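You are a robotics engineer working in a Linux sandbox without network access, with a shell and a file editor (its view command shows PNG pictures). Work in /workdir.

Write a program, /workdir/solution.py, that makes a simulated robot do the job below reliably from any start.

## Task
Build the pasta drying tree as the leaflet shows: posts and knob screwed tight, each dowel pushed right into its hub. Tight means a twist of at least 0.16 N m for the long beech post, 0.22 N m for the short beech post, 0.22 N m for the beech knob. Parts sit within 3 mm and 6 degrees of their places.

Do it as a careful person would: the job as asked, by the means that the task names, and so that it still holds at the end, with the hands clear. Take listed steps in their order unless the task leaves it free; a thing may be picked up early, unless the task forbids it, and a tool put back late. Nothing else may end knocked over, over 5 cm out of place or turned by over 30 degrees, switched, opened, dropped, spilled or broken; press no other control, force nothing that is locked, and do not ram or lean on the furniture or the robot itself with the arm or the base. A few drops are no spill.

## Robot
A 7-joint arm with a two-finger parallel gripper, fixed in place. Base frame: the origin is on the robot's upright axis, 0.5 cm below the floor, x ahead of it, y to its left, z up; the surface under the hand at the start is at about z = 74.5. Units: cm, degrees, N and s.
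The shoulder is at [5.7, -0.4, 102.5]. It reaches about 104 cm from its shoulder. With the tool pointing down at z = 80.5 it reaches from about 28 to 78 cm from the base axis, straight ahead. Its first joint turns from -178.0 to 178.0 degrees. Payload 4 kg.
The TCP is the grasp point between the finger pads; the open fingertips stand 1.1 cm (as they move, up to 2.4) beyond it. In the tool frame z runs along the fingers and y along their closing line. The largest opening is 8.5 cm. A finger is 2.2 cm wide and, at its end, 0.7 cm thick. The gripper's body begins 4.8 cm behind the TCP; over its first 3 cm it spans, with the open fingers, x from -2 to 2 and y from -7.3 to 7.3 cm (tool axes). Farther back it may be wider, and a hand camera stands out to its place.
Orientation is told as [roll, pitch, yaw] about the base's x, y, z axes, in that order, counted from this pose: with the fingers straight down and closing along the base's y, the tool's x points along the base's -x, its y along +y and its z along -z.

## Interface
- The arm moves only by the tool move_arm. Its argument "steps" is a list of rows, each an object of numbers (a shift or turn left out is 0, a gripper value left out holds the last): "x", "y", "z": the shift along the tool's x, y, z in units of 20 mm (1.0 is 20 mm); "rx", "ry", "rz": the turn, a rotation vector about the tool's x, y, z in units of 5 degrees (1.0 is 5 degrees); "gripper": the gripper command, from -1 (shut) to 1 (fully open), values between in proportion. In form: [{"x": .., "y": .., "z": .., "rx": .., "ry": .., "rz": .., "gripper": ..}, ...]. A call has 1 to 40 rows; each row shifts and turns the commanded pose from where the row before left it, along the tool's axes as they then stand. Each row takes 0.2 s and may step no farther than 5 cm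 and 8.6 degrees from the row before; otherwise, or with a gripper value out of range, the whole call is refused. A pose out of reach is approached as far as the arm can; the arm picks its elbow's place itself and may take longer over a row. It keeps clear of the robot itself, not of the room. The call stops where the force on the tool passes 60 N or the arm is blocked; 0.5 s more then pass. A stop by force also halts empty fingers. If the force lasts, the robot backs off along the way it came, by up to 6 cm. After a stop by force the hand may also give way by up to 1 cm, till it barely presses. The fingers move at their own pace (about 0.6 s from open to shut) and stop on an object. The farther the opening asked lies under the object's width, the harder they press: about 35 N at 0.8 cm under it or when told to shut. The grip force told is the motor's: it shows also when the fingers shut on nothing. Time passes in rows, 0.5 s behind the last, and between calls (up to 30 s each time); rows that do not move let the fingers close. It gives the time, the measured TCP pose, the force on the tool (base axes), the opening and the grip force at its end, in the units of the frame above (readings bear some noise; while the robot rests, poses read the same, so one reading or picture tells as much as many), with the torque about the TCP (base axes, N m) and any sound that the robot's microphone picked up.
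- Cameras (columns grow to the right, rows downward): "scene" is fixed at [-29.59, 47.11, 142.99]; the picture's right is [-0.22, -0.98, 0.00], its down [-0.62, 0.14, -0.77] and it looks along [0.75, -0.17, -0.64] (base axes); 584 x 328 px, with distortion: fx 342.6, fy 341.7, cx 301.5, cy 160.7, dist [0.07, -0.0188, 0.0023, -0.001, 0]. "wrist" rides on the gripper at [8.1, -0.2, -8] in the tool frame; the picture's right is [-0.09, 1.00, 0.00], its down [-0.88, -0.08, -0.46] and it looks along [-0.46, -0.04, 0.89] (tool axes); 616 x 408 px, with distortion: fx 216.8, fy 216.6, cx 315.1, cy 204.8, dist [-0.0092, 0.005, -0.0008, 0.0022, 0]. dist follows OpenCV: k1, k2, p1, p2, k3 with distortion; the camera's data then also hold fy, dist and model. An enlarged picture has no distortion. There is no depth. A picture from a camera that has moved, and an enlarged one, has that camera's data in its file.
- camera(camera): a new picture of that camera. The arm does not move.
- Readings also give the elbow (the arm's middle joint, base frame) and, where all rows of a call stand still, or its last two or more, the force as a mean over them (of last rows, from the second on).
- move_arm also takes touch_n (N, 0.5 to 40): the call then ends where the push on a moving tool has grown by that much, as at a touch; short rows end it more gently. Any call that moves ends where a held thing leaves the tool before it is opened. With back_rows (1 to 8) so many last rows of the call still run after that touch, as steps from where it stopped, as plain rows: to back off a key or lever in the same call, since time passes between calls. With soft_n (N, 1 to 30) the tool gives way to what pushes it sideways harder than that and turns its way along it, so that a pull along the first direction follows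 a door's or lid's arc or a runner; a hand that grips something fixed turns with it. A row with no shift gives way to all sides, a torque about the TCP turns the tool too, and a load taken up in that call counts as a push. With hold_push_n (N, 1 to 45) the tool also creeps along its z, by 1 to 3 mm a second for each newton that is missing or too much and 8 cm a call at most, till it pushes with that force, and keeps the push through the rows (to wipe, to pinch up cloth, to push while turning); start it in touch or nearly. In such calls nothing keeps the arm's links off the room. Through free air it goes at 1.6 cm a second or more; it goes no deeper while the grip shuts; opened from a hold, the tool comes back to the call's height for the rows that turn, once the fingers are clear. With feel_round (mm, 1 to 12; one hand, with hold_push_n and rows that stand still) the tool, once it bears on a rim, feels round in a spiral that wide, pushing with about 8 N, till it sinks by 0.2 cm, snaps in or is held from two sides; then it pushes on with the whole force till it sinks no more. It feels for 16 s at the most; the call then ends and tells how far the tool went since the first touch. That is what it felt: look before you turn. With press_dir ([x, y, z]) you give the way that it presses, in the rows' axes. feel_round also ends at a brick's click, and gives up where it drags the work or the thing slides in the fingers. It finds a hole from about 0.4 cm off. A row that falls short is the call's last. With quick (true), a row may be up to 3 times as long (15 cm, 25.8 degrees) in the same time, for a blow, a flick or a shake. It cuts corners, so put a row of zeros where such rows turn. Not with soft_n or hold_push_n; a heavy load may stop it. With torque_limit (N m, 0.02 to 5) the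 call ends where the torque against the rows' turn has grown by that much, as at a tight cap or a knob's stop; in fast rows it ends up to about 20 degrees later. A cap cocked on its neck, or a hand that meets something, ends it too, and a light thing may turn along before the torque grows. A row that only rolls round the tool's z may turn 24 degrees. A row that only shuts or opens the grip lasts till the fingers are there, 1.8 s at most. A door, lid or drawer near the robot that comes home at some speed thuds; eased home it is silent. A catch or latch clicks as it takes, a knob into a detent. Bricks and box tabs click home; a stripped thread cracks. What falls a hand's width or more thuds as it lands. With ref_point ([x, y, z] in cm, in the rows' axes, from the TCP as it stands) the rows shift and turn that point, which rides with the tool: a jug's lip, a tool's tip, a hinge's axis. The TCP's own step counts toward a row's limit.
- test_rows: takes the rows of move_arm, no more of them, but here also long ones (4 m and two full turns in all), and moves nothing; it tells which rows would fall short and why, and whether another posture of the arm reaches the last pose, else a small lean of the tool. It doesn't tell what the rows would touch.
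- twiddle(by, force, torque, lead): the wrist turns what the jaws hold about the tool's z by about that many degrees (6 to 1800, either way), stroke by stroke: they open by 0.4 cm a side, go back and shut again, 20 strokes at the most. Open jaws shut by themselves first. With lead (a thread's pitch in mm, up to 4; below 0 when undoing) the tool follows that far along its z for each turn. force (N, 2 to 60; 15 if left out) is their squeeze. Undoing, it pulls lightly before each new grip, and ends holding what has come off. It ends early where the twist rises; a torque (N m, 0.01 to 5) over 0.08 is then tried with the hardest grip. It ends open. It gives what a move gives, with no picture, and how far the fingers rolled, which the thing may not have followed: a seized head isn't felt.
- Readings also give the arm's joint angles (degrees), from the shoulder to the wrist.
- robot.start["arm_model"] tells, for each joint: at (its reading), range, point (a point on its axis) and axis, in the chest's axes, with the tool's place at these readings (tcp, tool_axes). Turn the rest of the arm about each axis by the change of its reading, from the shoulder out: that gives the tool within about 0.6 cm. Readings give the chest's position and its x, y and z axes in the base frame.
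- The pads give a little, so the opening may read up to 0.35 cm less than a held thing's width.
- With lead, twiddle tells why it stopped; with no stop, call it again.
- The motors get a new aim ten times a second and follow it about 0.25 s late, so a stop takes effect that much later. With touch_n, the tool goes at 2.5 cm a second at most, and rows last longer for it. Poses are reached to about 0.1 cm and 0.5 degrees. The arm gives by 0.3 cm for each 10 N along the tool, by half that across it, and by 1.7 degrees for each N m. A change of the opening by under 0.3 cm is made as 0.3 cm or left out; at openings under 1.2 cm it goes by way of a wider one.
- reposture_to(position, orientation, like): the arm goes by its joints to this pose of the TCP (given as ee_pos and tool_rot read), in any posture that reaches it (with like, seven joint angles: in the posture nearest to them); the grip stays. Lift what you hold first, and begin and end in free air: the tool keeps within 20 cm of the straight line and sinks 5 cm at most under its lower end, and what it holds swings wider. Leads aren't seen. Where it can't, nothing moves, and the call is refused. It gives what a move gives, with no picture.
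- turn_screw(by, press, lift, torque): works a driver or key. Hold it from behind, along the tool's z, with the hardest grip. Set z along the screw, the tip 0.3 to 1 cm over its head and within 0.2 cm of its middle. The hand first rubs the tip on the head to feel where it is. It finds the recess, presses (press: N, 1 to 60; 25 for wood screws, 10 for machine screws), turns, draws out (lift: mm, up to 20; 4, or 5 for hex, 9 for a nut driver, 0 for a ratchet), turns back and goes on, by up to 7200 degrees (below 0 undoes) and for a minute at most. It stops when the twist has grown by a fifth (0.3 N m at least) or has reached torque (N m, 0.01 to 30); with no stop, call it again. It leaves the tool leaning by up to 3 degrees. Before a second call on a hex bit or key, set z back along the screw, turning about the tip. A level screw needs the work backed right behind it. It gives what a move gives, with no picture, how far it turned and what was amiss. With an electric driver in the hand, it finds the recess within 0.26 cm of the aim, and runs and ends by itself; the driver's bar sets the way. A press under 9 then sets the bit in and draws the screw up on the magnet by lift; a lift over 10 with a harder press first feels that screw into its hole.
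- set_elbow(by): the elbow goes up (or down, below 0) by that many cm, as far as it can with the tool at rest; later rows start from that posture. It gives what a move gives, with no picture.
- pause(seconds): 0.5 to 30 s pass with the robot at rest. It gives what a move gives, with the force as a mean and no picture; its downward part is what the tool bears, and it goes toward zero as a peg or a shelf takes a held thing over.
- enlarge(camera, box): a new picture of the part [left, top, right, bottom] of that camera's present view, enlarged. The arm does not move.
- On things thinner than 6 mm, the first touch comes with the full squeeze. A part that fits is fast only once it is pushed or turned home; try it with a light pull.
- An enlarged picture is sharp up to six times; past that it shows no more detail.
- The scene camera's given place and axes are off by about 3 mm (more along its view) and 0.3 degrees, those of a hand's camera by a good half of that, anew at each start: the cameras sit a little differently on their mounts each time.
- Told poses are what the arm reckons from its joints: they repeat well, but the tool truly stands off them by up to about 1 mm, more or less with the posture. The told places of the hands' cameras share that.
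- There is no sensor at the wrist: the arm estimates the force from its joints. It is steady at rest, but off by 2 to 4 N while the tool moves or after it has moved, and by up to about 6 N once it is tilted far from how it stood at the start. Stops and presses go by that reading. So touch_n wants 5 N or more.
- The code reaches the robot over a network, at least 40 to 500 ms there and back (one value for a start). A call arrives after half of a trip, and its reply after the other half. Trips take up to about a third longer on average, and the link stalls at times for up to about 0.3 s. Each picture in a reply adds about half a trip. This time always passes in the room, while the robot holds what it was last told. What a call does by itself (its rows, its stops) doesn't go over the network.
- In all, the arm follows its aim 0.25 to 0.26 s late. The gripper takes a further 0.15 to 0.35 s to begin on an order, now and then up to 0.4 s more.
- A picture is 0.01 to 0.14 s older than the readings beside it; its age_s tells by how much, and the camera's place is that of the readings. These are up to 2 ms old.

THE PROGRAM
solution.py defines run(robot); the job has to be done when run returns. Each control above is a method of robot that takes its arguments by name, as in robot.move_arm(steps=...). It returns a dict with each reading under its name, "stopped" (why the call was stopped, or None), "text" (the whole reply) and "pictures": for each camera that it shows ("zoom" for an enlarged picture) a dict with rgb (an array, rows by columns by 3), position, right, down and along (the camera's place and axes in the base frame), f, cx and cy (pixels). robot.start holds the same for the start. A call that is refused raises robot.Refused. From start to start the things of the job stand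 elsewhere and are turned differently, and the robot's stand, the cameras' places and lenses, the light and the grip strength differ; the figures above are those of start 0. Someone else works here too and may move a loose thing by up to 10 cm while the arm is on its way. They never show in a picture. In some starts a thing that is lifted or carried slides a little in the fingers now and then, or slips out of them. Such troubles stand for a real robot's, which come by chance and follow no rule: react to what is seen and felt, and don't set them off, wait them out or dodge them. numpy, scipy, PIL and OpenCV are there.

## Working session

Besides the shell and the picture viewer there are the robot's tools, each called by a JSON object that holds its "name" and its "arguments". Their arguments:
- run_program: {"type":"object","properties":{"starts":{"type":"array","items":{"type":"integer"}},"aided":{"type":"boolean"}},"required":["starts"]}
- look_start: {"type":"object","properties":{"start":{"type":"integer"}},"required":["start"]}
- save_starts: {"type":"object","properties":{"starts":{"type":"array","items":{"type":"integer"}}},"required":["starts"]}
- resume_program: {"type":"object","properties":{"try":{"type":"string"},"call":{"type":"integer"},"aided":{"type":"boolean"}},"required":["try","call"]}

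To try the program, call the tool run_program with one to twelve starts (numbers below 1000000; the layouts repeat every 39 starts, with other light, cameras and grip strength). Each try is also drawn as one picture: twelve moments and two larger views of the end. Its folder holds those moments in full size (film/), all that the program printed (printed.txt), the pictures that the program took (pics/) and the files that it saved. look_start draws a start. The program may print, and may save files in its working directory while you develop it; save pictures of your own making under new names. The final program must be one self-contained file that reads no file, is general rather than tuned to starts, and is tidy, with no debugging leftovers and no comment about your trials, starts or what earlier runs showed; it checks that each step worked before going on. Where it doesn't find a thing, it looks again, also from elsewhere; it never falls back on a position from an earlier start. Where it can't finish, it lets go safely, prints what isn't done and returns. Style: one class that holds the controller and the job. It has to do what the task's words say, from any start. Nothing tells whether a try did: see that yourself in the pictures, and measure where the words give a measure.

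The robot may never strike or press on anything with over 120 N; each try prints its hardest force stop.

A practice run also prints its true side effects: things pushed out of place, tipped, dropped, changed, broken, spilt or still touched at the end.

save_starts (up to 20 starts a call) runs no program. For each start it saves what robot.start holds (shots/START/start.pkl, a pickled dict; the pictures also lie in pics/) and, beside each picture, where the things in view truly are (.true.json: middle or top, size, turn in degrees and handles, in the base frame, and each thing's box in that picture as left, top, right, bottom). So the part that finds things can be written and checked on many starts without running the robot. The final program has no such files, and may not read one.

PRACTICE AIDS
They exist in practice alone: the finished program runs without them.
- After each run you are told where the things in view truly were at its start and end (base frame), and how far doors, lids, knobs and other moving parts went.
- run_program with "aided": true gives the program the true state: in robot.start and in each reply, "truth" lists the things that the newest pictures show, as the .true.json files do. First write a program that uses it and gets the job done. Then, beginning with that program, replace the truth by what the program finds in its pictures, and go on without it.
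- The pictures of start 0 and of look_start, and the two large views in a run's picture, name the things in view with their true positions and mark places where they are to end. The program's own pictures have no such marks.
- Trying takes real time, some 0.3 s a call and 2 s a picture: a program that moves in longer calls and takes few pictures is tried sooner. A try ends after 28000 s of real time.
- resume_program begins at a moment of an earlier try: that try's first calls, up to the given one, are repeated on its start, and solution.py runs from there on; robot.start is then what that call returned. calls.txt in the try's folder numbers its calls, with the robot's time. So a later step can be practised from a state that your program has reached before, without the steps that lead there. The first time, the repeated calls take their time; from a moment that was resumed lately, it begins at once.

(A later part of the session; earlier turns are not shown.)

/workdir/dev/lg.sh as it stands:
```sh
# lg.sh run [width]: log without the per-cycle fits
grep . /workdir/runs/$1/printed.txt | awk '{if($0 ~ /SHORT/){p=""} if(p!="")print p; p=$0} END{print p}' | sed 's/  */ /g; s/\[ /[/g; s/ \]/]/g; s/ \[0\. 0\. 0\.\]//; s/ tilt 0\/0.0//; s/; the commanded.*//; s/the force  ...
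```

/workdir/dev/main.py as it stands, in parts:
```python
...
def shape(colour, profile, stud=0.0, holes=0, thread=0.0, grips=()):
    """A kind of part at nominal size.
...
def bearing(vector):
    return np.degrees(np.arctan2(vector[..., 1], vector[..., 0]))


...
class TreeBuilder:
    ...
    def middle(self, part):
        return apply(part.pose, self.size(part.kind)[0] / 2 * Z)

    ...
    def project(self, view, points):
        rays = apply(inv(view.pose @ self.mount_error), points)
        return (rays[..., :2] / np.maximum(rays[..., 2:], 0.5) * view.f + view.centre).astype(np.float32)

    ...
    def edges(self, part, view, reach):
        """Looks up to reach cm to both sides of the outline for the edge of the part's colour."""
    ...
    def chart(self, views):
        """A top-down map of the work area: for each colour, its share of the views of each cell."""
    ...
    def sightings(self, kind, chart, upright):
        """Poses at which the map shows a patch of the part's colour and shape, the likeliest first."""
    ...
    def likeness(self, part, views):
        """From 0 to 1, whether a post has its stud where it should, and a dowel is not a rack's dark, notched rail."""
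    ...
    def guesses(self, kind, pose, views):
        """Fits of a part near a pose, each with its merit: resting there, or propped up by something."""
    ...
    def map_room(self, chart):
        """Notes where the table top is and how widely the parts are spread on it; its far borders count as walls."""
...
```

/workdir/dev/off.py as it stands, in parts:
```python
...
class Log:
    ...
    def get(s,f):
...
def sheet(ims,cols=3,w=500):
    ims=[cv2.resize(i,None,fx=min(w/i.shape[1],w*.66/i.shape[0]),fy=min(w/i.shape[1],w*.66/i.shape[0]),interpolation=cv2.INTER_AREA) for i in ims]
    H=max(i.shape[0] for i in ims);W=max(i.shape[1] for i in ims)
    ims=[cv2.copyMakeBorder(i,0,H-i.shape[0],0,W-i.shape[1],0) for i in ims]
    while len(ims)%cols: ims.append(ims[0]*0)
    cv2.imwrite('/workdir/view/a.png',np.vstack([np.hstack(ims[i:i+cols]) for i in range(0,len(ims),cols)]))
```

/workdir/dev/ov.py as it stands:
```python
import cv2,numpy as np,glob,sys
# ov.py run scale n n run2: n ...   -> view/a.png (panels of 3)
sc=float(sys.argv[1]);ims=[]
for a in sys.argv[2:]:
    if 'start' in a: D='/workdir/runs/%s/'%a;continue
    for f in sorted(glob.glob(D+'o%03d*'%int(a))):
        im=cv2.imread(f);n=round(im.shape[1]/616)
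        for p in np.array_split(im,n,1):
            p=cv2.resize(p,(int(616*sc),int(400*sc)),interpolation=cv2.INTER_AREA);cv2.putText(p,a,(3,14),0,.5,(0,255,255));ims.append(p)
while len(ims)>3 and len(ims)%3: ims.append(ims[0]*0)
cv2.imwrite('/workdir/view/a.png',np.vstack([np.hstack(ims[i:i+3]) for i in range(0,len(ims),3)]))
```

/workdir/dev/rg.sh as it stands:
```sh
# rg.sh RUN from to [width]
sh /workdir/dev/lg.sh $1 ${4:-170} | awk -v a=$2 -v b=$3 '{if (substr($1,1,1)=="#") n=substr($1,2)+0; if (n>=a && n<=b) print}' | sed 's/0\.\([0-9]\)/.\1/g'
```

{"name": "run_program", "arguments": {"starts": [6,8,10,11,13,16,17,19,20,21], "aided": true}}

```text
start 6: the program ran to its end; ended at 1703 s after 680 calls; force stops 0; side effects: none; picture: runs/037_start6/film.png
truly, at the start (base frame, cm): marble base middle [60.8, -17.1, 76.7], turned 84.0 degrees; green hub middle [40.6, 0.5, 76.4], turned -100.0 degrees; short dowel middle [60.9, 27.7, 77.0], turned -50.0 degrees; short dowel middle [63.0, 25.2, 77.0], turned -50.0 degrees; short dowel middle [65.1, 22.7, 77.0], turned -50.0 degrees; short dowel middle [67.3, 20.0, 77.0], turned -50.0 degrees; short dowel middle [69.3, 17.7, 77.0], turned -50.0 degrees; red hub middle [44.3, -17.5, 76.4], turned 82.0 degrees; long dowel middle [39.3, -41.7, 76.9], turned -59.0 degrees; long dowel middle [41.0, -44.5, 76.9], turned -59.0 degrees; long dowel middle [42.7, -47.3, 76.9], turned -59.0 degrees; long dowel middle [44.3, -50.1, 76.9], turned -59.0 degrees; long dowel middle [45.9, -52.7, 76.9], turned -59.0 degrees; long dowel middle [47.7, -55.6, 76.9], turned -59.0 degrees; long beech post middle [53.6, 3.1, 76.7], turned -10.0 degrees; short beech post middle [69.1, -29.6, 76.7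], turned -8.0 degrees
truly, at the end (base frame, cm): marble base middle [52.0, -11.1, 76.7], turned 82.0 degrees; green hub middle [51.9, -11.1, 91.3], turned -116.0 degrees; short dowel middle [48.9, -17.4, 91.3], turned 154.0 degrees; short dowel middle [50.7, -4.2, 91.3], turned 9.0 degrees; short dowel middle [58.1, -7.8, 91.3], turned -63.0 degrees; short dowel middle [56.9, -16.0, 91.3], turned -135.0 degrees; short dowel middle [45.0, -10.2, 91.3], turned -98.0 degrees; red hub middle [51.9, -11.1, 101.8], turned 90.0 degrees; long dowel middle [60.2, -15.9, 101.7], turned -120.0 degrees; long dowel middle [43.7, -6.3, 101.7], turned 60.0 degrees; long dowel middle [60.3, -6.3, 101.6], turned -61.0 degrees; long dowel middle [43.7, -15.8, 101.8], turned 120.0 degrees; long dowel middle [51.9, -20.6, 101.7], turned 180.0 degrees; long dowel middle [51.8, -1.5, 101.8], turned -179.0 degrees; long beech post middle [52.0, -11.1, 85.5], turned -38.0 degrees; short beech post middle [52.0, -11.1, 98.5], turned 116.0 degrees

start 8: the program ran to its end; ended at 1858 s after 696 calls; force stops 0; side effects: none; picture: runs/037_start8/film.png
truly, at the start (base frame, cm): marble base middle [40.1, 34.6, 75.1], turned 41.0 degrees; green hub middle [52.2, 24.5, 74.8], turned 20.0 degrees; short dowel middle [10.9, 58.4, 75.4], turned -13.0 degrees; short dowel middle [14.3, 57.6, 75.4], turned -13.0 degrees; short dowel middle [17.2, 56.9, 75.4], turned -13.0 degrees; short dowel middle [20.6, 56.1, 75.4], turned -13.0 degrees; short dowel middle [23.5, 55.4, 75.4], turned -13.0 degrees; red hub middle [30.3, 49.6, 74.8], turned 67.0 degrees; long dowel middle [70.9, 24.1, 75.4], turned -64.0 degrees; long dowel middle [72.3, 21.2, 75.4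], turned -64.0 degrees; long dowel middle [73.7, 18.3, 75.4], turned -64.0 degrees; long dowel middle [75.1, 15.4, 75.4], turned -64.0 degrees; long dowel middle [76.5, 12.4, 75.4], turned -64.0 degrees; long dowel middle [77.9, 9.5, 75.4], turned -64.0 degrees; long beech post middle [51.3, 53.8, 75.2], turned -31.0 degrees; short beech post middle [61.1, 41.3, 75.2], turned -52.0 degrees
truly, at the end (base frame, cm): marble base middle [39.8, 34.3, 75.1], turned 37.0 degrees; green hub middle [39.8, 34.3, 89.7], turned 41.0 degrees; short dowel middle [45.8, 30.7, 89.7], turned -121.0 degrees; short dowel middle [37.1, 40.8, 89.7], turned 23.0 degrees; short dowel middle [32.8, 33.8, 89.7], turned 95.0 degrees; short dowel middle [38.2, 27.5, 89.7], turned 167.0 degrees; short dowel middle [45.1, 38.9, 89.7], turned -50.0 degrees; red hub middle [39.8, 34.3, 100.1], turned 52.0 degrees; long dowel middle [45.8, 41.8, 100.1], turned -39.0 degrees; long dowel middle [33.8, 26.9, 100.1], turned 141.0 degrees; long dowel middle [49.2, 33.0, 100.1], turned -98.0 degrees; long dowel middle [30.4, 35.7, 100.2], turned 82.0 degrees; long dowel middle [36.4, 43.2, 100.3], turned 21.0 degrees; long dowel middle [43.2, 25.4, 100.2], turned -159.0 degrees; long beech post middle [39.8, 34.3, 83.9], turned -114.0 degrees; short beech post middle [39.8, 34.3, 96.9], turned 137.0 degrees

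start 10: the program ran to its end; ended at 1653 s after 620 calls; force stops 0; side effects: none; picture: runs/037_start10/film.png
truly, at the start (base frame, cm): marble base middle [47.8, 25.2, 75.7], turned -70.0 degrees; green hub middle [31.8, 16.9, 75.4], turned -140.0 degrees; short dowel middle [33.7, 62.6, 76.0], turned -23.0 degrees; short dowel middle [36.6, 61.3, 76.0], turned -23.0 degrees; short dowel middle [39.4, 60.2, 76.0], turned -23.0 degrees; short dowel middle [42.6, 58.8, 76.0], turned -23.0 degrees; short dowel middle [45.6, 57.6, 76.0], turned -23.0 degrees; red hub middle [33.6, 39.5, 75.4], turned 76.0 degrees; long dowel middle [63.6, 4.7, 76.0], turned -57.0 degrees; long dowel middle [65.2, 2.2, 76.0], turned -57.0 degrees; long dowel middle [67.1, -0.7, 76.0], turned -57.0 degrees; long dowel middle [68.9, -3.4, 76.0], turned -57.0 degrees; long dowel middle [70.7, -6.0, 76.0], turned -57.0 degrees; long dowel middle [72.5, -8.7, 76.0], turned -57.0 degrees; long beech post middle [60.8, 19.2, 75.8], turned -114.0 degrees; short beech post middle [53.1, 52.0, 75.8], turned -142.0 degrees
truly, at the end (base frame, cm): marble base middle [46.2, 24.7, 75.7], turned -75.0 degrees; green hub middle [46.2, 24.8, 90.3], turned -144.0 degrees; short dowel middle [48.3, 18.1, 90.3], turned 18.0 degrees; short dowel middle [40.5, 28.8, 90.3], turned -126.0 degrees; short dowel middle [48.4, 31.4, 90.3], turned 161.0 degrees; short dowel middle [53.2, 24.8, 90.3], turned 91.0 degrees; short dowel middle [40.5, 20.7, 90.3], turned -54.0 degrees; red hub middle [46.2, 24.7, 100.7], turned 51.0 degrees; long dowel middle [52.2, 32.1, 100.7], turned -40.0 degrees; long dowel middle [40.2, 17.4, 100.6], turned 141.0 degrees; long dowel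 middle [55.6, 23.2, 100.7], turned -100.0 degrees; long dowel middle [36.9, 26.3, 100.7], turned 80.0 degrees; long dowel middle [42.9, 33.6, 100.8], turned 20.0 degrees; long dowel middle [49.5, 15.8, 100.7], turned -160.0 degrees; long beech post middle [46.2, 24.7, 84.5], turned -171.0 degrees; short beech post middle [46.2, 24.7, 97.4], turned 147.0 degrees

start 11: the program ran to its end; ended at 1550 s after 637 calls; force stops 0; side effects: none; picture: runs/037_start11/film.png
truly, at the start (base frame, cm): marble base middle [51.8, 45.8, 75.7], turned -122.0 degrees; green hub middle [29.8, 30.7, 75.4], turned -88.0 degrees; short dowel middle [18.1, 77.3, 76.0], turned -65.0 degrees; short dowel middle [19.4, 74.6, 76.0], turned -65.0 degrees; short dowel middle [20.8, 71.4, 76.0], turned -65.0 degrees; short dowel middle [22.2, 68.5, 76.0], turned -65.0 degrees; short dowel middle [23.5, 65.8, 76.0], turned -65.0 degrees; red hub middle [26.5, 38.5, 75.4], turned 14.0 degrees; long dowel middle [61.5, 21.7, 76.0], turned -53.0 degrees; long dowel middle [63.6, 19.0, 76.0], turned -53.0 degrees; long dowel middle [65.6, 16.4, 76.0], turned -53.0 degrees; long dowel middle [67.5, 13.8, 76.0], turned -53.0 degrees; long dowel middle [69.5, 11.3, 76.0], turned -53.0 degrees; long dowel middle [71.4, 8.7, 76.0], turned -53.0 degrees; long beech post middle [39.0, 62.0, 75.8], turned 76.0 degrees; short beech post middle [54.5, 27.9, 75.8], turned -74.0 degrees
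truly, at the end (base frame, cm): marble base middle [33.9, 38.3, 75.7], turned -125.0 degrees; green hub middle [33.9, 38.4, 90.3], turned -99.0 degrees; short dowel middle [40.1, 35.1, 90.3], turned 63.0 degrees; short dowel middle [30.7, 44.5, 90.3], turned -153.0 degrees; short dowel middle [27.0, 37.3, 90.2], turned -82.0 degrees; short dowel middle [32.6, 31.4, 90.1], turned 169.0 degrees; short dowel middle [38.8, 43.2, 90.2], turned -45.0 degrees; red hub middle [33.9, 38.3, 100.6], turned 20.0 degrees; long dowel middle [32.1, 28.9, 100.6], turned 169.0 degrees; long dowel middle [35.7, 47.6, 100.6], turned -11.0 degrees; long dowel middle [42.9, 41.4, 100.6], turned -71.0 degrees; long dowel middle [25.0, 35.1, 100.6], turned 109.0 degrees; long dowel middle [26.6, 44.4, 100.7], turned 50.0 degrees; long dowel middle [41.1, 32.0, 100.6], turned -131.0 degrees; long beech post middle [33.9, 38.3, 84.5], turned -92.0 degrees; short beech post middle [33.9, 38.3, 97.4], turned -65.0 degrees

start 13: the program ran to its end; ended at 1577 s after 647 calls; force stops 0; side effects: none; picture: runs/037_start13/film.png
truly, at the start (base frame, cm): marble base middle [41.7, 56.4, 76.5], turned -32.0 degrees; green hub middle [34.3, 30.4, 76.2], turned 131.0 degrees; short dowel middle [3.4, 74.1, 76.8], turned -34.0 degrees; short dowel middle [6.1, 72.2, 76.8], turned -34.0 degrees; short dowel middle [9.0, 70.3, 76.8], turned -34.0 degrees; short dowel middle [11.7, 68.5, 76.8], turned -34.0 degrees; short dowel middle [14.5, 66.7, 76.8], turned -34.0 degrees; red hub middle [23.2, 44.6, 76.2], turned 59.0 degrees; long dowel middle [46.4, 26.3, 76.8], turned -28.0 degrees; long dowel middle [49.3, 24.8, 76.8], turned -28.0 degrees; long dowel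 middle [52.2, 23.3, 76.8], turned -28.0 degrees; long dowel middle [55.1, 21.8, 76.8], turned -28.0 degrees; long dowel middle [58.0, 20.2, 76.8], turned -28.0 degrees; long dowel middle [60.9, 18.7, 76.8], turned -28.0 degrees; long beech post middle [55.4, 42.3, 76.6], turned 112.0 degrees; short beech post middle [26.6, 61.9, 76.6], turned 108.0 degrees
truly, at the end (base frame, cm): marble base middle [26.4, 42.8, 76.5], turned -35.0 degrees; green hub middle [26.5, 42.8, 91.3], turned 116.0 degrees; short dowel middle [32.7, 39.5, 91.2], turned 62.0 degrees; short dowel middle [19.5, 41.7, 91.3], turned -81.0 degrees; short dowel middle [23.3, 49.2, 91.3], turned -154.0 degrees; short dowel middle [31.5, 47.7, 91.2], turned -46.0 degrees; short dowel middle [25.3, 35.9, 91.2], turned 170.0 degrees; red hub middle [26.4, 42.7, 101.8], turned 35.0 degrees; long dowel middle [25.6, 52.3, 101.7], turned 4.0 degrees; long dowel middle [27.1, 33.2, 101.7], turned -176.0 degrees; long dowel middle [34.3, 48.2, 101.8], turned -55.0 degrees; long dowel middle [18.5, 37.3, 101.7], turned 125.0 degrees; long dowel middle [17.6, 46.8, 101.8], turned 65.0 degrees; long dowel middle [35.1, 38.6, 101.7], turned -116.0 degrees; long beech post middle [26.4, 42.8, 85.4], turned -63.0 degrees; short beech post middle [26.4, 42.8, 98.5], turned 127.0 degrees

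start 16: the program ran to its end; ended at 1605 s after 638 calls; force stops 0; side effects: none; picture: runs/037_start16/film.png
truly, at the start (base frame, cm): marble base middle [47.4, 37.0, 75.1], turned -38.0 degrees; green hub middle [30.2, 45.4, 74.8], turned 59.0 degrees; short dowel middle [19.0, 67.2, 75.4], turned -51.0 degrees; short dowel middle [21.1, 64.6, 75.4], turned -51.0 degrees; short dowel middle [23.1, 62.1, 75.4], turned -51.0 degrees; short dowel middle [25.0, 59.7, 75.4], turned -51.0 degrees; short dowel middle [27.2, 57.0, 75.4], turned -51.0 degrees; red hub middle [44.0, 16.7, 74.8], turned 126.0 degrees; long dowel middle [64.0, 17.9, 75.4], turned -63.0 degrees; long dowel middle [65.4, 15.2, 75.4], turned -63.0 degrees; long dowel middle [67.0, 12.1, 75.4], turned -63.0 degrees; long dowel middle [68.4, 9.2, 75.4], turned -63.0 degrees; long dowel middle [69.9, 6.3, 75.4], turned -63.0 degrees; long dowel middle [71.4, 3.4, 75.4], turned -63.0 degrees; long beech post middle [41.1, 54.4, 75.2], turned -178.0 degrees; short beech post middle [65.2, 34.9, 75.1], turned 129.0 degrees
truly, at the end (base frame, cm): marble base middle [41.6, 31.7, 75.1], turned -38.0 degrees; green hub middle [41.5, 31.7, 89.8], turned 40.0 degrees; short dowel middle [47.5, 27.9, 89.8], turned 57.0 degrees; short dowel middle [39.0, 38.3, 89.8], turned 21.0 degrees; short dowel middle [34.5, 31.2, 89.8], turned 94.0 degrees; short dowel middle [39.8, 24.9, 89.8], turned 166.0 degrees; short dowel middle [47.0, 36.2, 89.8], turned -50.0 degrees; red hub middle [41.6, 31.7, 100.3], turned -134.0 degrees; long dowel middle [48.2, 38.7, 100.3], turned -44.0 degrees; long dowel middle [34.9, 24.8, 100.4], turned 136.0 degrees; long dowel middle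 [50.9, 29.4, 100.2], turned -104.0 degrees; long dowel middle [32.3, 34.0, 100.3], turned 76.0 degrees; long dowel middle [38.9, 40.9, 100.4], turned 16.0 degrees; long dowel middle [44.2, 22.4, 100.3], turned -164.0 degrees; long beech post middle [41.6, 31.7, 83.9], turned -101.0 degrees; short beech post middle [41.6, 31.7, 97.0], turned 41.0 degrees

start 17: the program ran to its end; ended at 1729 s after 654 calls; force stops 0; side effects: none; picture: runs/037_start17/film.png
truly, at the start (base frame, cm): marble base middle [48.5, 45.0, 74.9], turned -75.0 degrees; green hub middle [33.0, 39.5, 74.5], turned 179.0 degrees; short dowel middle [25.9, 74.1, 75.2], turned -64.0 degrees; short dowel middle [27.5, 70.8, 75.2], turned -64.0 degrees; short dowel middle [28.9, 68.0, 75.2], turned -64.0 degrees; short dowel middle [30.4, 64.9, 75.2], turned -64.0 degrees; short dowel middle [32.0, 61.6, 75.2], turned -64.0 degrees; red hub middle [37.1, 31.6, 74.5], turned 66.0 degrees; long dowel middle [67.6, 17.4, 75.2], turned -48.0 degrees; long dowel middle [69.8, 14.9, 75.2], turned -48.0 degrees; long dowel middle [72.1, 12.3, 75.2], turned -48.0 degrees; long dowel middle [74.4, 9.8, 75.2], turned -48.0 degrees; long dowel middle [76.7, 7.3, 75.2], turned -48.0 degrees; long dowel middle [79.0, 4.7, 75.2], turned -48.0 degrees; long beech post middle [65.2, 34.5, 75.0], turned 125.0 degrees; short beech post middle [39.7, 58.6, 74.9], turned -145.0 degrees
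truly, at the end (base frame, cm): marble base middle [45.7, 27.4, 74.9], turned -75.0 degrees; green hub middle [45.8, 27.4, 90.3], turned 174.0 degrees; short dowel middle [51.2, 22.4, 90.3], turned 48.0 degrees; short dowel middle [44.3, 34.6, 90.3], turned -169.0 degrees; short dowel middle [42.8, 20.6, 90.2], turned 157.0 degrees; short dowel middle [52.1, 31.1, 90.2], turned -59.0 degrees; short dowel middle [38.4, 28.2, 90.2], turned 83.0 degrees; red hub middle [45.7, 27.3, 101.3], turned 39.0 degrees; long dowel middle [53.5, 33.6, 101.2], turned -51.0 degrees; long dowel middle [37.9, 21.1, 101.2], turned 129.0 degrees; long dowel middle [55.1, 23.7, 101.2], turned -111.0 degrees; long dowel middle [36.3, 30.9, 101.3], turned 70.0 degrees; long dowel middle [44.1, 37.3, 101.3], turned 9.0 degrees; long dowel middle [47.3, 17.4, 101.2], turned -171.0 degrees; long beech post middle [45.7, 27.4, 84.1], turned -72.0 degrees; short beech post middle [45.7, 27.4, 97.8], turned 60.0 degrees

start 19: the program ran to its end; ended at 1777 s after 690 calls; force stops 0; side effects: none; picture: runs/037_start19/film.png
truly, at the start (base frame, cm): marble base middle [56.7, 7.9, 74.7], turned -99.0 degrees; green hub middle [38.4, -10.4, 74.4], turned -40.0 degrees; short dowel middle [54.2, 46.0, 75.0], turned -109.0 degrees; short dowel middle [53.2, 43.2, 75.0], turned -109.0 degrees; short dowel middle [52.2, 40.3, 75.0], turned -109.0 degrees; short dowel middle [51.2, 37.5, 75.0], turned -109.0 degrees; short dowel middle [50.2, 34.6, 75.0], turned -109.0 degrees; red hub middle [34.1, 16.5, 74.4], turned -97.0 degrees; long dowel middle [46.7, -19.3, 75.0], turned -64.0 degrees; long dowel middle [48.1, -22.2, 75.0], turned -64.0 degrees; long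 dowel middle [49.4, -25.0, 75.0], turned -64.0 degrees; long dowel middle [50.6, -27.5, 75.0], turned -64.0 degrees; long dowel middle [52.0, -30.4, 75.0], turned -64.0 degrees; long dowel middle [53.3, -33.1, 75.0], turned -64.0 degrees; long beech post middle [46.0, 19.3, 74.8], turned 88.0 degrees; short beech post middle [62.4, -13.0, 74.8], turned -46.0 degrees
truly, at the end (base frame, cm): marble base middle [49.0, 5.9, 74.7], turned -112.0 degrees; green hub middle [49.0, 5.9, 88.3], turned -21.0 degrees; short dowel middle [48.6, -0.6, 88.3], turned -4.0 degrees; short dowel middle [45.4, 11.3, 88.3], turned 34.0 degrees; short dowel middle [53.1, 10.9, 88.3], turned -39.0 degrees; short dowel middle [55.1, 3.5, 88.3], turned -111.0 degrees; short dowel middle [42.7, 4.3, 88.3], turned 104.0 degrees; red hub middle [49.0, 5.9, 98.0], turned -128.0 degrees; long dowel middle [57.8, 4.7, 98.0], turned -98.0 degrees; long dowel middle [40.2, 7.1, 98.0], turned 82.0 degrees; long dowel middle [54.5, 12.9, 98.0], turned -38.0 degrees; long dowel middle [43.6, -1.2, 97.8], turned 142.0 degrees; long dowel middle [52.4, -2.3, 97.9], turned -158.0 degrees; long dowel middle [45.6, 14.1, 98.0], turned 23.0 degrees; long beech post middle [49.0, 5.9, 82.9], turned 117.0 degrees; short beech post middle [49.0, 5.9, 95.0], turned -24.0 degrees

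start 20: the program ran to its end; ended at 1723 s after 643 calls; force stops 0; side effects: none; picture: runs/037_start20/film.png
truly, at the start (base frame, cm): marble base middle [50.4, -5.4, 75.8], turned -104.0 degrees; green hub middle [40.9, -28.2, 75.5], turned -70.0 degrees; short dowel middle [57.6, 35.0, 76.1], turned -91.0 degrees; short dowel middle [57.6, 31.9, 76.1], turned -91.0 degrees; short dowel middle [57.5, 28.8, 76.1], turned -91.0 degrees; short dowel middle [57.5, 25.7, 76.1], turned -91.0 degrees; short dowel middle [57.4, 22.6, 76.1], turned -91.0 degrees; red hub middle [36.8, 8.9, 75.5], turned 57.0 degrees; long dowel middle [53.6, -34.5, 76.1], turned -83.0 degrees; long dowel middle [54.0, -37.6, 76.1], turned -83.0 degrees; long dowel middle [54.4, -40.7, 76.1], turned -83.0 degrees; long dowel middle [54.8, -43.7, 76.1], turned -83.0 degrees; long dowel middle [55.2, -46.8, 76.1], turned -83.0 degrees; long dowel middle [55.5, -49.7, 76.1], turned -83.0 degrees; long beech post middle [56.3, -21.5, 75.9], turned -12.0 degrees; short beech post middle [59.7, 9.1, 75.9], turned 112.0 degrees
truly, at the end (base frame, cm): marble base middle [50.1, -4.9, 75.8], turned -109.0 degrees; green hub middle [50.1, -4.8, 89.8], turned -35.0 degrees; short dowel middle [48.1, -11.2, 89.8], turned -18.0 degrees; short dowel middle [48.0, 1.5, 89.8], turned 18.0 degrees; short dowel middle [55.5, -0.9, 89.8], turned -54.0 degrees; short dowel middle [55.5, -8.8, 89.7], turned -126.0 degrees; short dowel middle [43.4, -4.9, 89.8], turned 90.0 degrees; red hub middle [50.1, -4.9, 99.7], turned 33.0 degrees; long dowel middle [41.9, -0.8, 99.7], turned 63.0 degrees; long dowel middle [58.3, -8.9, 99.7], turned -117.0 degrees; long dowel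 middle [42.6, -10.0, 99.7], turned 124.0 degrees; long dowel middle [57.7, 0.2, 99.7], turned -56.0 degrees; long dowel middle [50.6, -14.0, 99.8], turned -177.0 degrees; long dowel middle [49.7, 4.2, 99.9], turned 2.0 degrees; long beech post middle [50.1, -4.9, 84.2], turned 153.0 degrees; short beech post middle [50.1, -4.9, 96.6], turned 163.0 degrees

start 21: the program ran to its end; ended at 434 s after 155 calls; force stops 0; side effects: none; picture: runs/037_start21/film.png
truly, at the start (base frame, cm): marble base middle [57.4, 0.2, 75.4], turned -110.0 degrees; green hub middle [48.7, -17.4, 75.1], turned 113.0 degrees; short dowel middle [50.5, 37.0, 75.7], turned -102.0 degrees; short dowel middle [49.8, 33.9, 75.7], turned -102.0 degrees; short dowel middle [49.2, 31.1, 75.7], turned -102.0 degrees; short dowel middle [48.5, 27.7, 75.7], turned -102.0 degrees; short dowel middle [47.8, 24.7, 75.7], turned -102.0 degrees; red hub middle [35.0, 5.2, 75.1], turned -100.0 degrees; long dowel middle [43.0, -30.4, 75.7], turned -100.0 degrees; long dowel middle [42.5, -33.5, 75.7], turned -100.0 degrees; long dowel middle [41.9, -36.7, 75.7], turned -100.0 degrees; long dowel middle [41.4, -39.6, 75.7], turned -100.0 degrees; long dowel middle [40.8, -42.9, 75.7], turned -100.0 degrees; long dowel middle [40.3, -45.8, 75.7], turned -100.0 degrees; long beech post middle [58.7, 18.8, 75.5], turned 67.0 degrees; short beech post middle [64.4, -24.9, 75.5], turned -32.0 degrees
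truly, at the end (base frame, cm): marble base middle [53.1, -0.5, 75.4], turned -117.0 degrees; green hub middle [21.2, -16.8, 75.1], turned -125.0 degrees; short dowel middle [50.5, 37.0, 75.7], turned -102.0 degrees; short dowel middle [49.8, 33.9, 75.7], turned -102.0 degrees; short dowel middle [49.2, 31.1, 75.7], turned -102.0 degrees; short dowel middle [48.5, 27.7, 75.7], turned -102.0 degrees; short dowel middle [47.8, 24.7, 75.7], turned -102.0 degrees; red hub middle [35.0, 5.2, 75.1], turned -100.0 degrees; long dowel middle [43.0, -30.4, 75.7], turned -100.0 degrees; long dowel middle [42.5, -33.5, 75.7], turned -100.0 degrees; long dowel middle [41.9, -36.7, 75.7], turned -100.0 degrees; long dowel middle [41.4, -39.6, 75.7], turned -100.0 degrees; long dowel middle [40.8, -42.9, 75.7], turned -100.0 degrees; long dowel middle [40.3, -45.8, 75.7], turned -100.0 degrees; long beech post middle [53.1, -0.5, 84.0], turned -152.0 degrees; short beech post middle [64.4, -24.9, 75.5], turned -32.0 degrees
```

```bash
cd /workdir && python dev/sm.py $(cd runs; ls -d 037_*) | cut -c1-520
```

```text
-- 037_start10
get_bearings@0 ERR [-.02 .09 .09] S 1.007/1.012 <16>
withdraw@619 **The tree is built.@619 END calls 620 t 1653 real 2029 
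gaps 2/11p6:7 -7/6p0:6 -2/-1p7:6 4/12p11:7 0/2p-1:7 1/4p6:5 13/4p-3:5 3/9p2:5 4/-1p5:8 2/3p10:6 7/3p7:5
-- 037_start11
get_bearings@0 ERR [-.05 -.01 .07] S 1.011/1.012 <16>
longpost@71 noplan g1/.22 g2/.41 [-.06 .05 -.02] r900 r351! r2!
withdraw@636 **The tree is built.@636 END calls 637 t 1550 real 1873 
gaps -3/-3p3:5 10/2p-7:5 1/-6p-2:6 -3/-8p1:5 -1/1p4:6 6/-2p-4:5 1/6p1:5 2/3p0:5 2/3p-5:5 -4/9p-2:5 4/8p-6:5
-- 037_start13
get_bearings@0 ERR [-.02 .06 .09] S 1.016/1.024 <16>
short0@214 g0/.55 {#238 out of reach, approached as far as t}|112,3|76,4|40,6|6,3|-5,7|-17,18|-24,26|-29,28 G1/-6p4
withdraw@646 **The tree is built.@646 END calls 647 t 1577 real 1918 
gaps 1/-6p4:8 -3/8p-2:6 1/12p6:7 0/5p0:6 -1/3p-4:7 4/8p0:5 0/9p-7:5 2/3p-1:5 -1/3p-4:6 0/8p-1:6 1/8p-6:5
-- 037_start16
get_bearings@0 ERR [-.07 .03 .03] S 1.016/1.024 <16>
redhub@132 g0/.08 {#141 heard: thud', 'stopped in row 6: the} **red hub slipped out of fingers.@141 <13> g0/.11 [-.01 -.03 .16]
withdraw@637 **The tree is built.@637 END calls 638 t 1605 real 2050 
gaps 8/14p13:5 -1/-1p-2:7 2/0p-3:8 2/-1p9:8 -2/-1p-8:6 3/15p-5:5 2/8p8:6 8/9p-7:5 0/9p-8:6 1/14p1:6 4/11p-1:6
-- 037_start17
get_bearings@0 ERR [.05 -.05 . ] S 1.066/1.071 <16>
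short2@280 g0/.77 **short dowel is not where it was.@283 <9> g0/.26|144,2|108,2|63,14|24,9|-12,6|-29,7|-44,11 G-2/10p1
withdraw@653 **The tree is built.@653 END calls 654 t 1729 real 2206 
gaps 1/5p7:6 1/4p0:9 -2/10p1:7 4/3p8:7 -4/2p4:9 4/9p3:5 4/2p-4:7 -2/0p-4:6 4/6p3:6 3/12p2:6 -4/2p-2:8
-- 037_start19
get_bearings@0 ERR [-.03 -.03 .04] S .945/.947 <16>
place_base@33 g1/.27 **long post looks wrong from close by.@35 <15 missing {'long post': 1}> g1/.20 **short post looks wrong from close by.@48 <16> g1/.20
long3@537 g0/.39|88,2|35,0|-1,3|-5,28 G10/13p-20 g0/.20|91,-2|34,0|1,3|-2,29 G-1/7p-20
withdraw@688 **The tree is built.@688 END calls 690 t 1777 real 2275 
gaps -1/-1p-1:5 5/1p3:5 4/2p5:5 -2/-8p11:9 2/0p8:7 0/1p0:5 -4/9p3:5 0/-9p3:5 -1/7p-20:8 2/-9p-6:5 -3/0p1:5
-- 037_start20
get_bearings@0 ERR [-.05 .14 -.05] S .966/.971 <16>
shortpost@90 g0/.38 **short post is not where it was.@92 <14> g0/.02 **short post is not where it was.@105 <14> g0/.31 **short post is not where it was.@118 <14> g1/.33 [.03 -.05 -.23] r900 r69! r1!
withdraw@642 **The tree is built.@642 END calls 643 t 1723 real 2169 
gaps -11/7p0:7 5/9p0:5 -8/11p-1:7 -8/-2p5:7 4/7p-1:6 -2/4p-5:6 7/4p-4:5 5/3p5:6 -4/9p-2:5 9/7p1:5 -2/7p6:6
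-- 037_start21
get_bearings@0 ERR [-.02 -.01 .04] S .984/.988 <16>
greenhub@78 g0/.09 {#87 heard: thud', 'stopped in row 8: the} **green hub slipped out of fingers.@87 <14 missing {'green hub': 1}> **green hub is not where it was.@102 <14 missing {'green hub': 1}> **green hub is not where it was.@115 <14 missing {'green hub': 1}> **green hub is not where it was.@128 <14 missing {'green hub': 1}> **green hub is not where it was.@141 <14 missing {'green hub': 1}> **green hub is not where it was.@154
withdraw@154 **Not done: mount green hub, mount short post, mount t@154 END calls 155 t 434 real 369 
gaps
-- 037_start6
get_bearings@0 ERR [-1.52 -5.43 -.06] S 1.015/1.018 <16>
shortpost@112 noplan g1/.22 g1/.29 [.11 -. -.16] r900 r120! r2!
short2@297 g0/.38|99,-2|48,-3|7,-2|7,4|4,31 G6/13p-20 g0/.02|122,1|88,12|52,13|22,18|-4,27|-7,22 G6/-1p12
withdraw@679 **The tree is built.@679 END calls 680 t 1703 real 2082 
gaps -1/8p2:6 3/1p3:6 6/-1p12:11 2/2p10:6 -4/3p2:6 4/1p0:5 -8/6p-4:6 5/3p7:5 -5/-2p1:6 0/8p-4:5 -1/8p0:6
-- 037_start8
get_bearings@0 ERR [-.02 -.06 .03] S 1.015/1.012 <16>
longpost@34 g1/.48 {#42 stopped in row 7: the held thing lef} **long post slipped out of fingers.@42 <16> g2/.51 [.05 .04 -.02] r900 r350! r1!
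shortpost@109 g1/.38 {#118 heard: thud', 'stopped in row 5: the} **short post slipped out of fingers.@118 <14> g1/.60 [.15 -.04 -.13] r900 r402! r1!
long2@502 g1/.35|99,-1|49,1|4,-1|0,14 G6/-1p-19 g0/.02|99,0|53,1|10,3|7,13 G5/9p0
withdraw@695 **The tree is built.@695 END calls 696 t 1858 real 2235 
gaps 2/-4p7:5 -1/2p4:7 -5/-7p-1:8 -3/5p5:8 -1/1p2:6 2/-2p1:5 1/-8p1:6 5/9p0:8 -4/1p5:6 0/0p8:6 3/0p1:6
```

View /workdir/runs/037_start21/film.png

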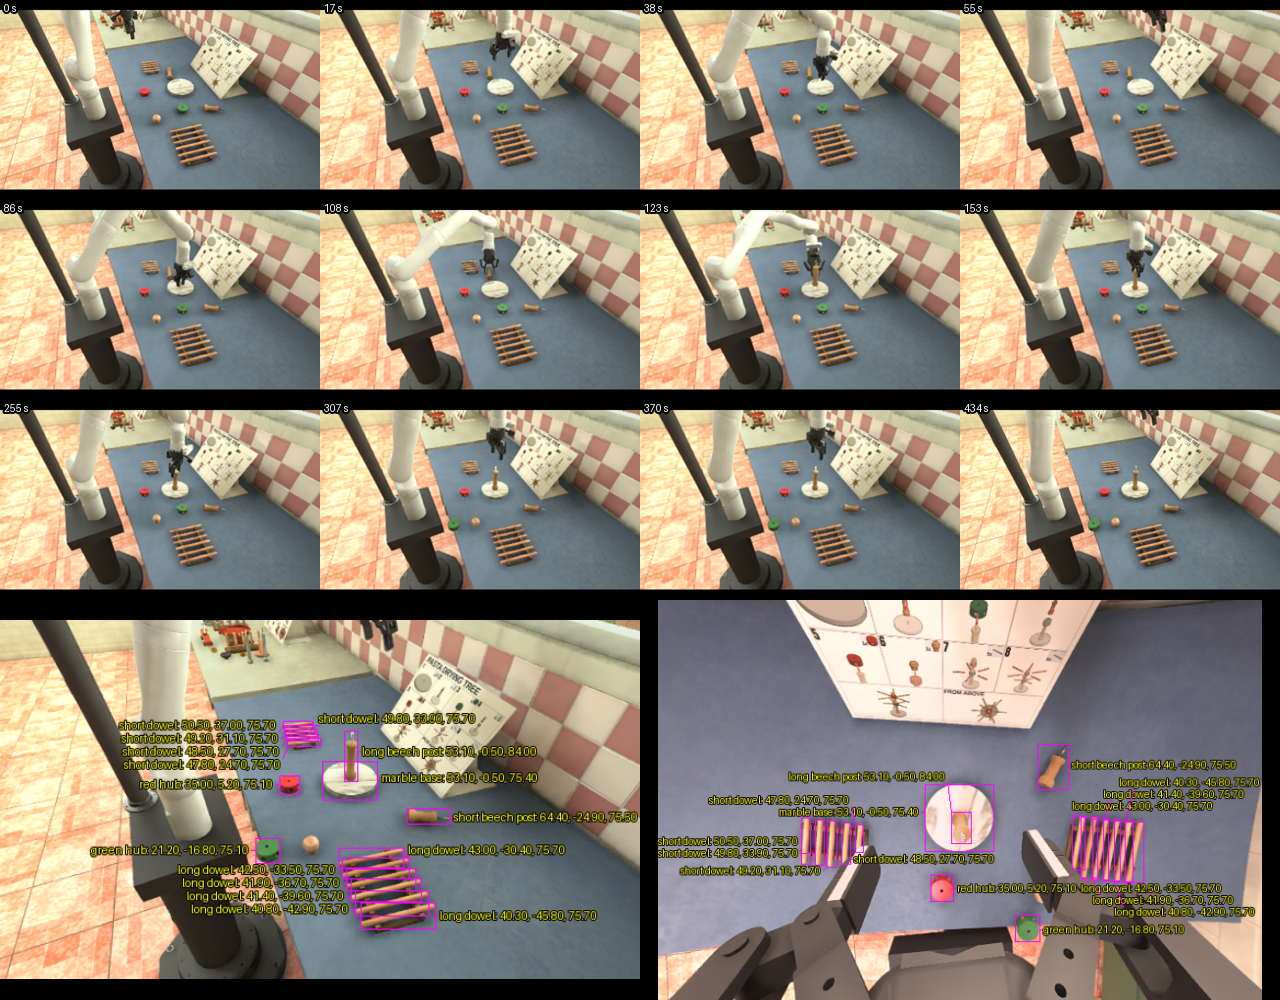

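```bash
cd /workdir && sh dev/rg.sh 037_start19 33 64 150 | awk '!/fit / || !seen[$1]++'; sh dev/rg.sh 037_start20 90 135 150 | awk '!/fit / || !seen[$1]++' | grep -v "fit base"; python dev/ov.py 0.5 037_start19 35 48; cp view/a.png view/b.png; python dev/ov.py 0.5 037_start20 92 105 118; python - <<'E'
import cv2,numpy as np
a,b=cv2.imread('/workdir/view/a.png'),cv2.imread('/workdir/view/b.png');W=max(a.shape[1],b.shape[1])
cv2.imwrite('/workdir/view/a.png',np.vstack([cv2.copyMakeBorder(i,0,0,0,W-i.shape[1],0) for i in (b,a)]))
E
```

```text
 #33 t66 fit base .95 d [-.14 -.01 0.] ERR [-.13 .09 .04] S .945/.947
 #33 t66 survey 16 missing {}
== place_base call 33 t 66 real 78
 #33 t66 plan long post [45.7 17.6 74.9] ('cost .27', 1, [23, 41, 0, 110, -2, 29, -114])
 #35 t84 fit long post .51 d [.12 -.07 0.] [-0. 0. .1] ERR [-.24 -3.61 .03] tilt 91/91.0
Trouble: the long post looks wrong from close by.
 #46 t103 fit base .94 d [-.09 .07 0.] ERR [-.08 .17 .04] S .945/.947
 #46 t103 survey 15 missing {'long post': 1}
 #46 t103 plan short post [45.6 15.4 74.9] ('cost .20', 1, [23, 41, 0, 109, 3, 31, 62])
 #48 t121 fit short post .55 d [.08 -.26 -0.] [.1 -0. -.8] ERR [-16.55 29.89 .02] tilt 92/91.8
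Trouble: the short post looks wrong from close by.
 #59 t143 fit base .95 d [-.17 .05 0.] ERR [-.16 .15 .04] S .945/.947
 #59 t143 survey 16 missing {}
 #59 t143 plan long post [45.7 17.6 74.9] ('cost .20', 1, [25, 42, 0, 108, 2, 31, 61])
 #61 t158 fit long post .96 d [.09 -.07 .01] [-.1 0. -.3] ERR [-.04 -.02 .02] tilt 91/91.1
 #90 t306 fit green hub .97 d [-.02 -0. .13] ERR [-.01 .01 .07]
== stack_shortpost call 90 t 306 real 267
 #90 t306 plan short post [29.6 -6.1 77.9] ('cost .38', 0, [-15, 20, 0, 142, 0, 18, 0])
 #92 t310 fit short post .39 d [.01 .02 .01] [0. 0. -0.] ERR [-3.13 -15.18 3.84] tilt 92/.0
Trouble: the short post is not where it was.
 #103 t329 survey 14 missing {}
 #103 t329 plan short post [59.5 9.4 77.9] ('cost .02', 0, [10, 45, 0, 84, 0, 51, -65])
 #105 t343 fit short post .21 d [.22 .38 -0.] ERR [0. .7 3.79] tilt 92/.0
Trouble: the short post is not where it was.
 #116 t362 survey 14 missing {}
 #116 t362 plan short post [29.7 -5.7 77.9] ('cost .31', 0, [-14, 20, 0, 141, 0, 18, -2])
 #118 t376 fit short post .42 d [-.22 -.17 0.] [0. 0. -0.] ERR [-3.18 -14.99 3.83] tilt 92/.0
Trouble: the short post is not where it was.
 #129 t395 survey 14 missing {}
 #129 t395 plan short post [6.3 7.5 76.] ('cost .33', 1, [26, 53, 0, 87, 43, 51, 54])
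 #131 t410 fit short post .90 d [.04 -.2 -.08] [.2 .1 .5] ERR [-.02 -.06 -0.] tilt 92/91.7
 #135 t418 fit short post .91 d [.04 -.04 -0.] [0. 0. -0.] ERR [.02 -.1 -0.] tilt 92/91.7
```

View /workdir/view/a.png

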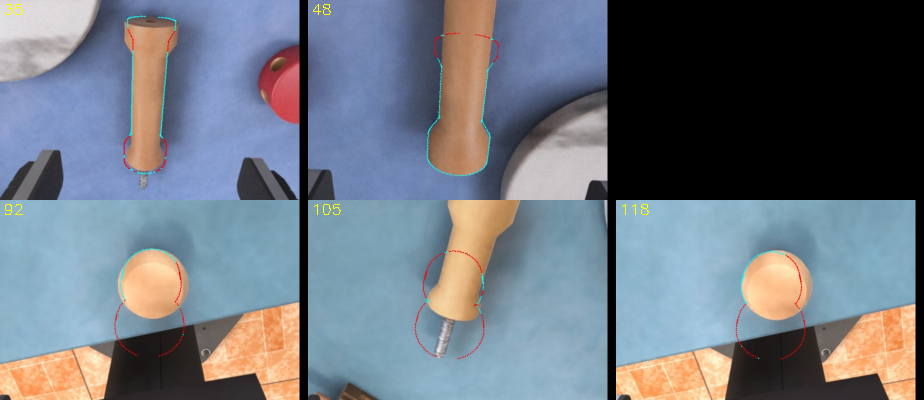

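```bash
cd /workdir/dev && cat > t18.py <<'E'
# candidates of a kind in surveys: t18.py kind,kind run:n:n
from off import *
ims=[]
for a in sys.argv[2:]:
    run,*ns=a.split(':'); L=Log(run)
    for f in L.fits:
        if f['kind']!='survey' or (ns and str(f['n']) not in ns): continue
        b,_,views,f=L.get(f); ch=b.chart(views); b.map_room(ch)
        for kind in sys.argv[1].split(','):
            C=[g for up in (False,True) for pose in b.sightings(kind,ch,up) for g in b.guesses(kind,pose,views)]
            C.sort(key=lambda c:-c[0])
            print(run,f['n'],kind,*['| %.2f l%.2f %s h%.0f z%.1f'%(m,b.likeness(p,views),b.middle(p).round(1)[:2],bearing(p.pose[:3,2]),p.pose[2,2]) for m,p in C[:4]])
            if C and len(ims)<20:
                p=C[0][1]
                for v in views:
                    x,y=np.clip(b.project(v,b.middle(p)[None])[0].astype(int),(45,30),(570,377)); im=cv2.resize(v.rgb[y-30:y+30,x-45:x+45,::-1].astype(np.uint8),None,fx=3,fy=3)
                    e=b.edges(p,v,.15)
                    for (u,w),fo,n in zip(b.project(v,e.points),e.found,e.seen): cv2.circle(im,(int((u-x+45.5)*3),int((w-y+30.5)*3)),0,(255,255,0) if fo else (0,0,255) if n else (255,0,255),-1)
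                    ims.append(im)
sheet(ims,cols=5,w=270)
E
python t18.py "long post" 037_start19:33 ; cp ../view/a.png ../view/b.png; python t18.py "short post,knob" 037_start20:34:35:36:33:103:116 | cut -c1-260; python - <<'E'
import cv2,numpy as np
a,b=cv2.imread('/workdir/view/a.png'),cv2.imread('/workdir/view/b.png');W=max(a.shape[1],b.shape[1])
cv2.imwrite('/workdir/view/a.png',np.vstack([cv2.copyMakeBorder(i,0,0,0,W-i.shape[1],0) for i in (b,a[:540])]))
E
```

```text
037_start19 33 long post | 0.75 l0.85 [45.7 17.6] h-93 z-0.0 | 0.74 l0.76 [45.7 17.6] h87 z-0.0 | 0.68 l0.85 [45.7 17.6] h-93 z-0.0 | 0.66 l0.76 [45.7 17.6] h87 z-0.0
037_start20 36 short post | 0.79 l0.84 [60.3  7.6] h112 z-0.0 | 0.68 l1.00 [ 52.1 -20.3] h-11 z-0.0 | 0.64 l0.88 [59.5  9.4] h0 z1.0 | 0.64 l0.75 [60.3  7.6] h-71 z-0.0
037_start20 36 knob | 0.82 l1.00 [61.1  5.6] h0 z1.0 | 0.80 l1.00 [30.1 -6.1] h0 z1.0 | 0.76 l1.00 [61.   5.8] h-67 z0.2 | 0.75 l1.00 [ 50.2 -19.7] h0 z1.0
037_start20 103 short post | 0.92 l1.00 [50.3 -5.1] h0 z1.0 | 0.75 l0.81 [60.3  7.6] h112 z-0.0 | 0.70 l1.00 [50. -5.] h0 z1.0 | 0.63 l0.75 [60.3  7.6] h-70 z-0.0
037_start20 103 knob | 0.93 l1.00 [50.2 -5.1] h0 z1.0 | 0.81 l1.00 [61.1  5.6] h0 z1.0 | 0.77 l1.00 [30.1 -6. ] h0 z1.0 | 0.75 l1.00 [61.   5.8] h-66 z0.2
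037_start20 116 short post | 0.92 l1.00 [50.3 -5.1] h0 z1.0 | 0.78 l0.86 [60.4  7.6] h111 z-0.0 | 0.77 l1.00 [29.7 -5.7] h0 z1.0 | 0.65 l0.75 [60.4  7.6] h-65 z-0.0
037_start20 116 knob | 0.91 l1.00 [50.2 -5. ] h0 z1.0 | 0.80 l1.00 [61.2  5.6] h0 z1.0 | 0.79 l1.00 [30.2 -6. ] h0 z1.0 | 0.79 l1.00 [29.9 -5.9] h116 z0.2
```

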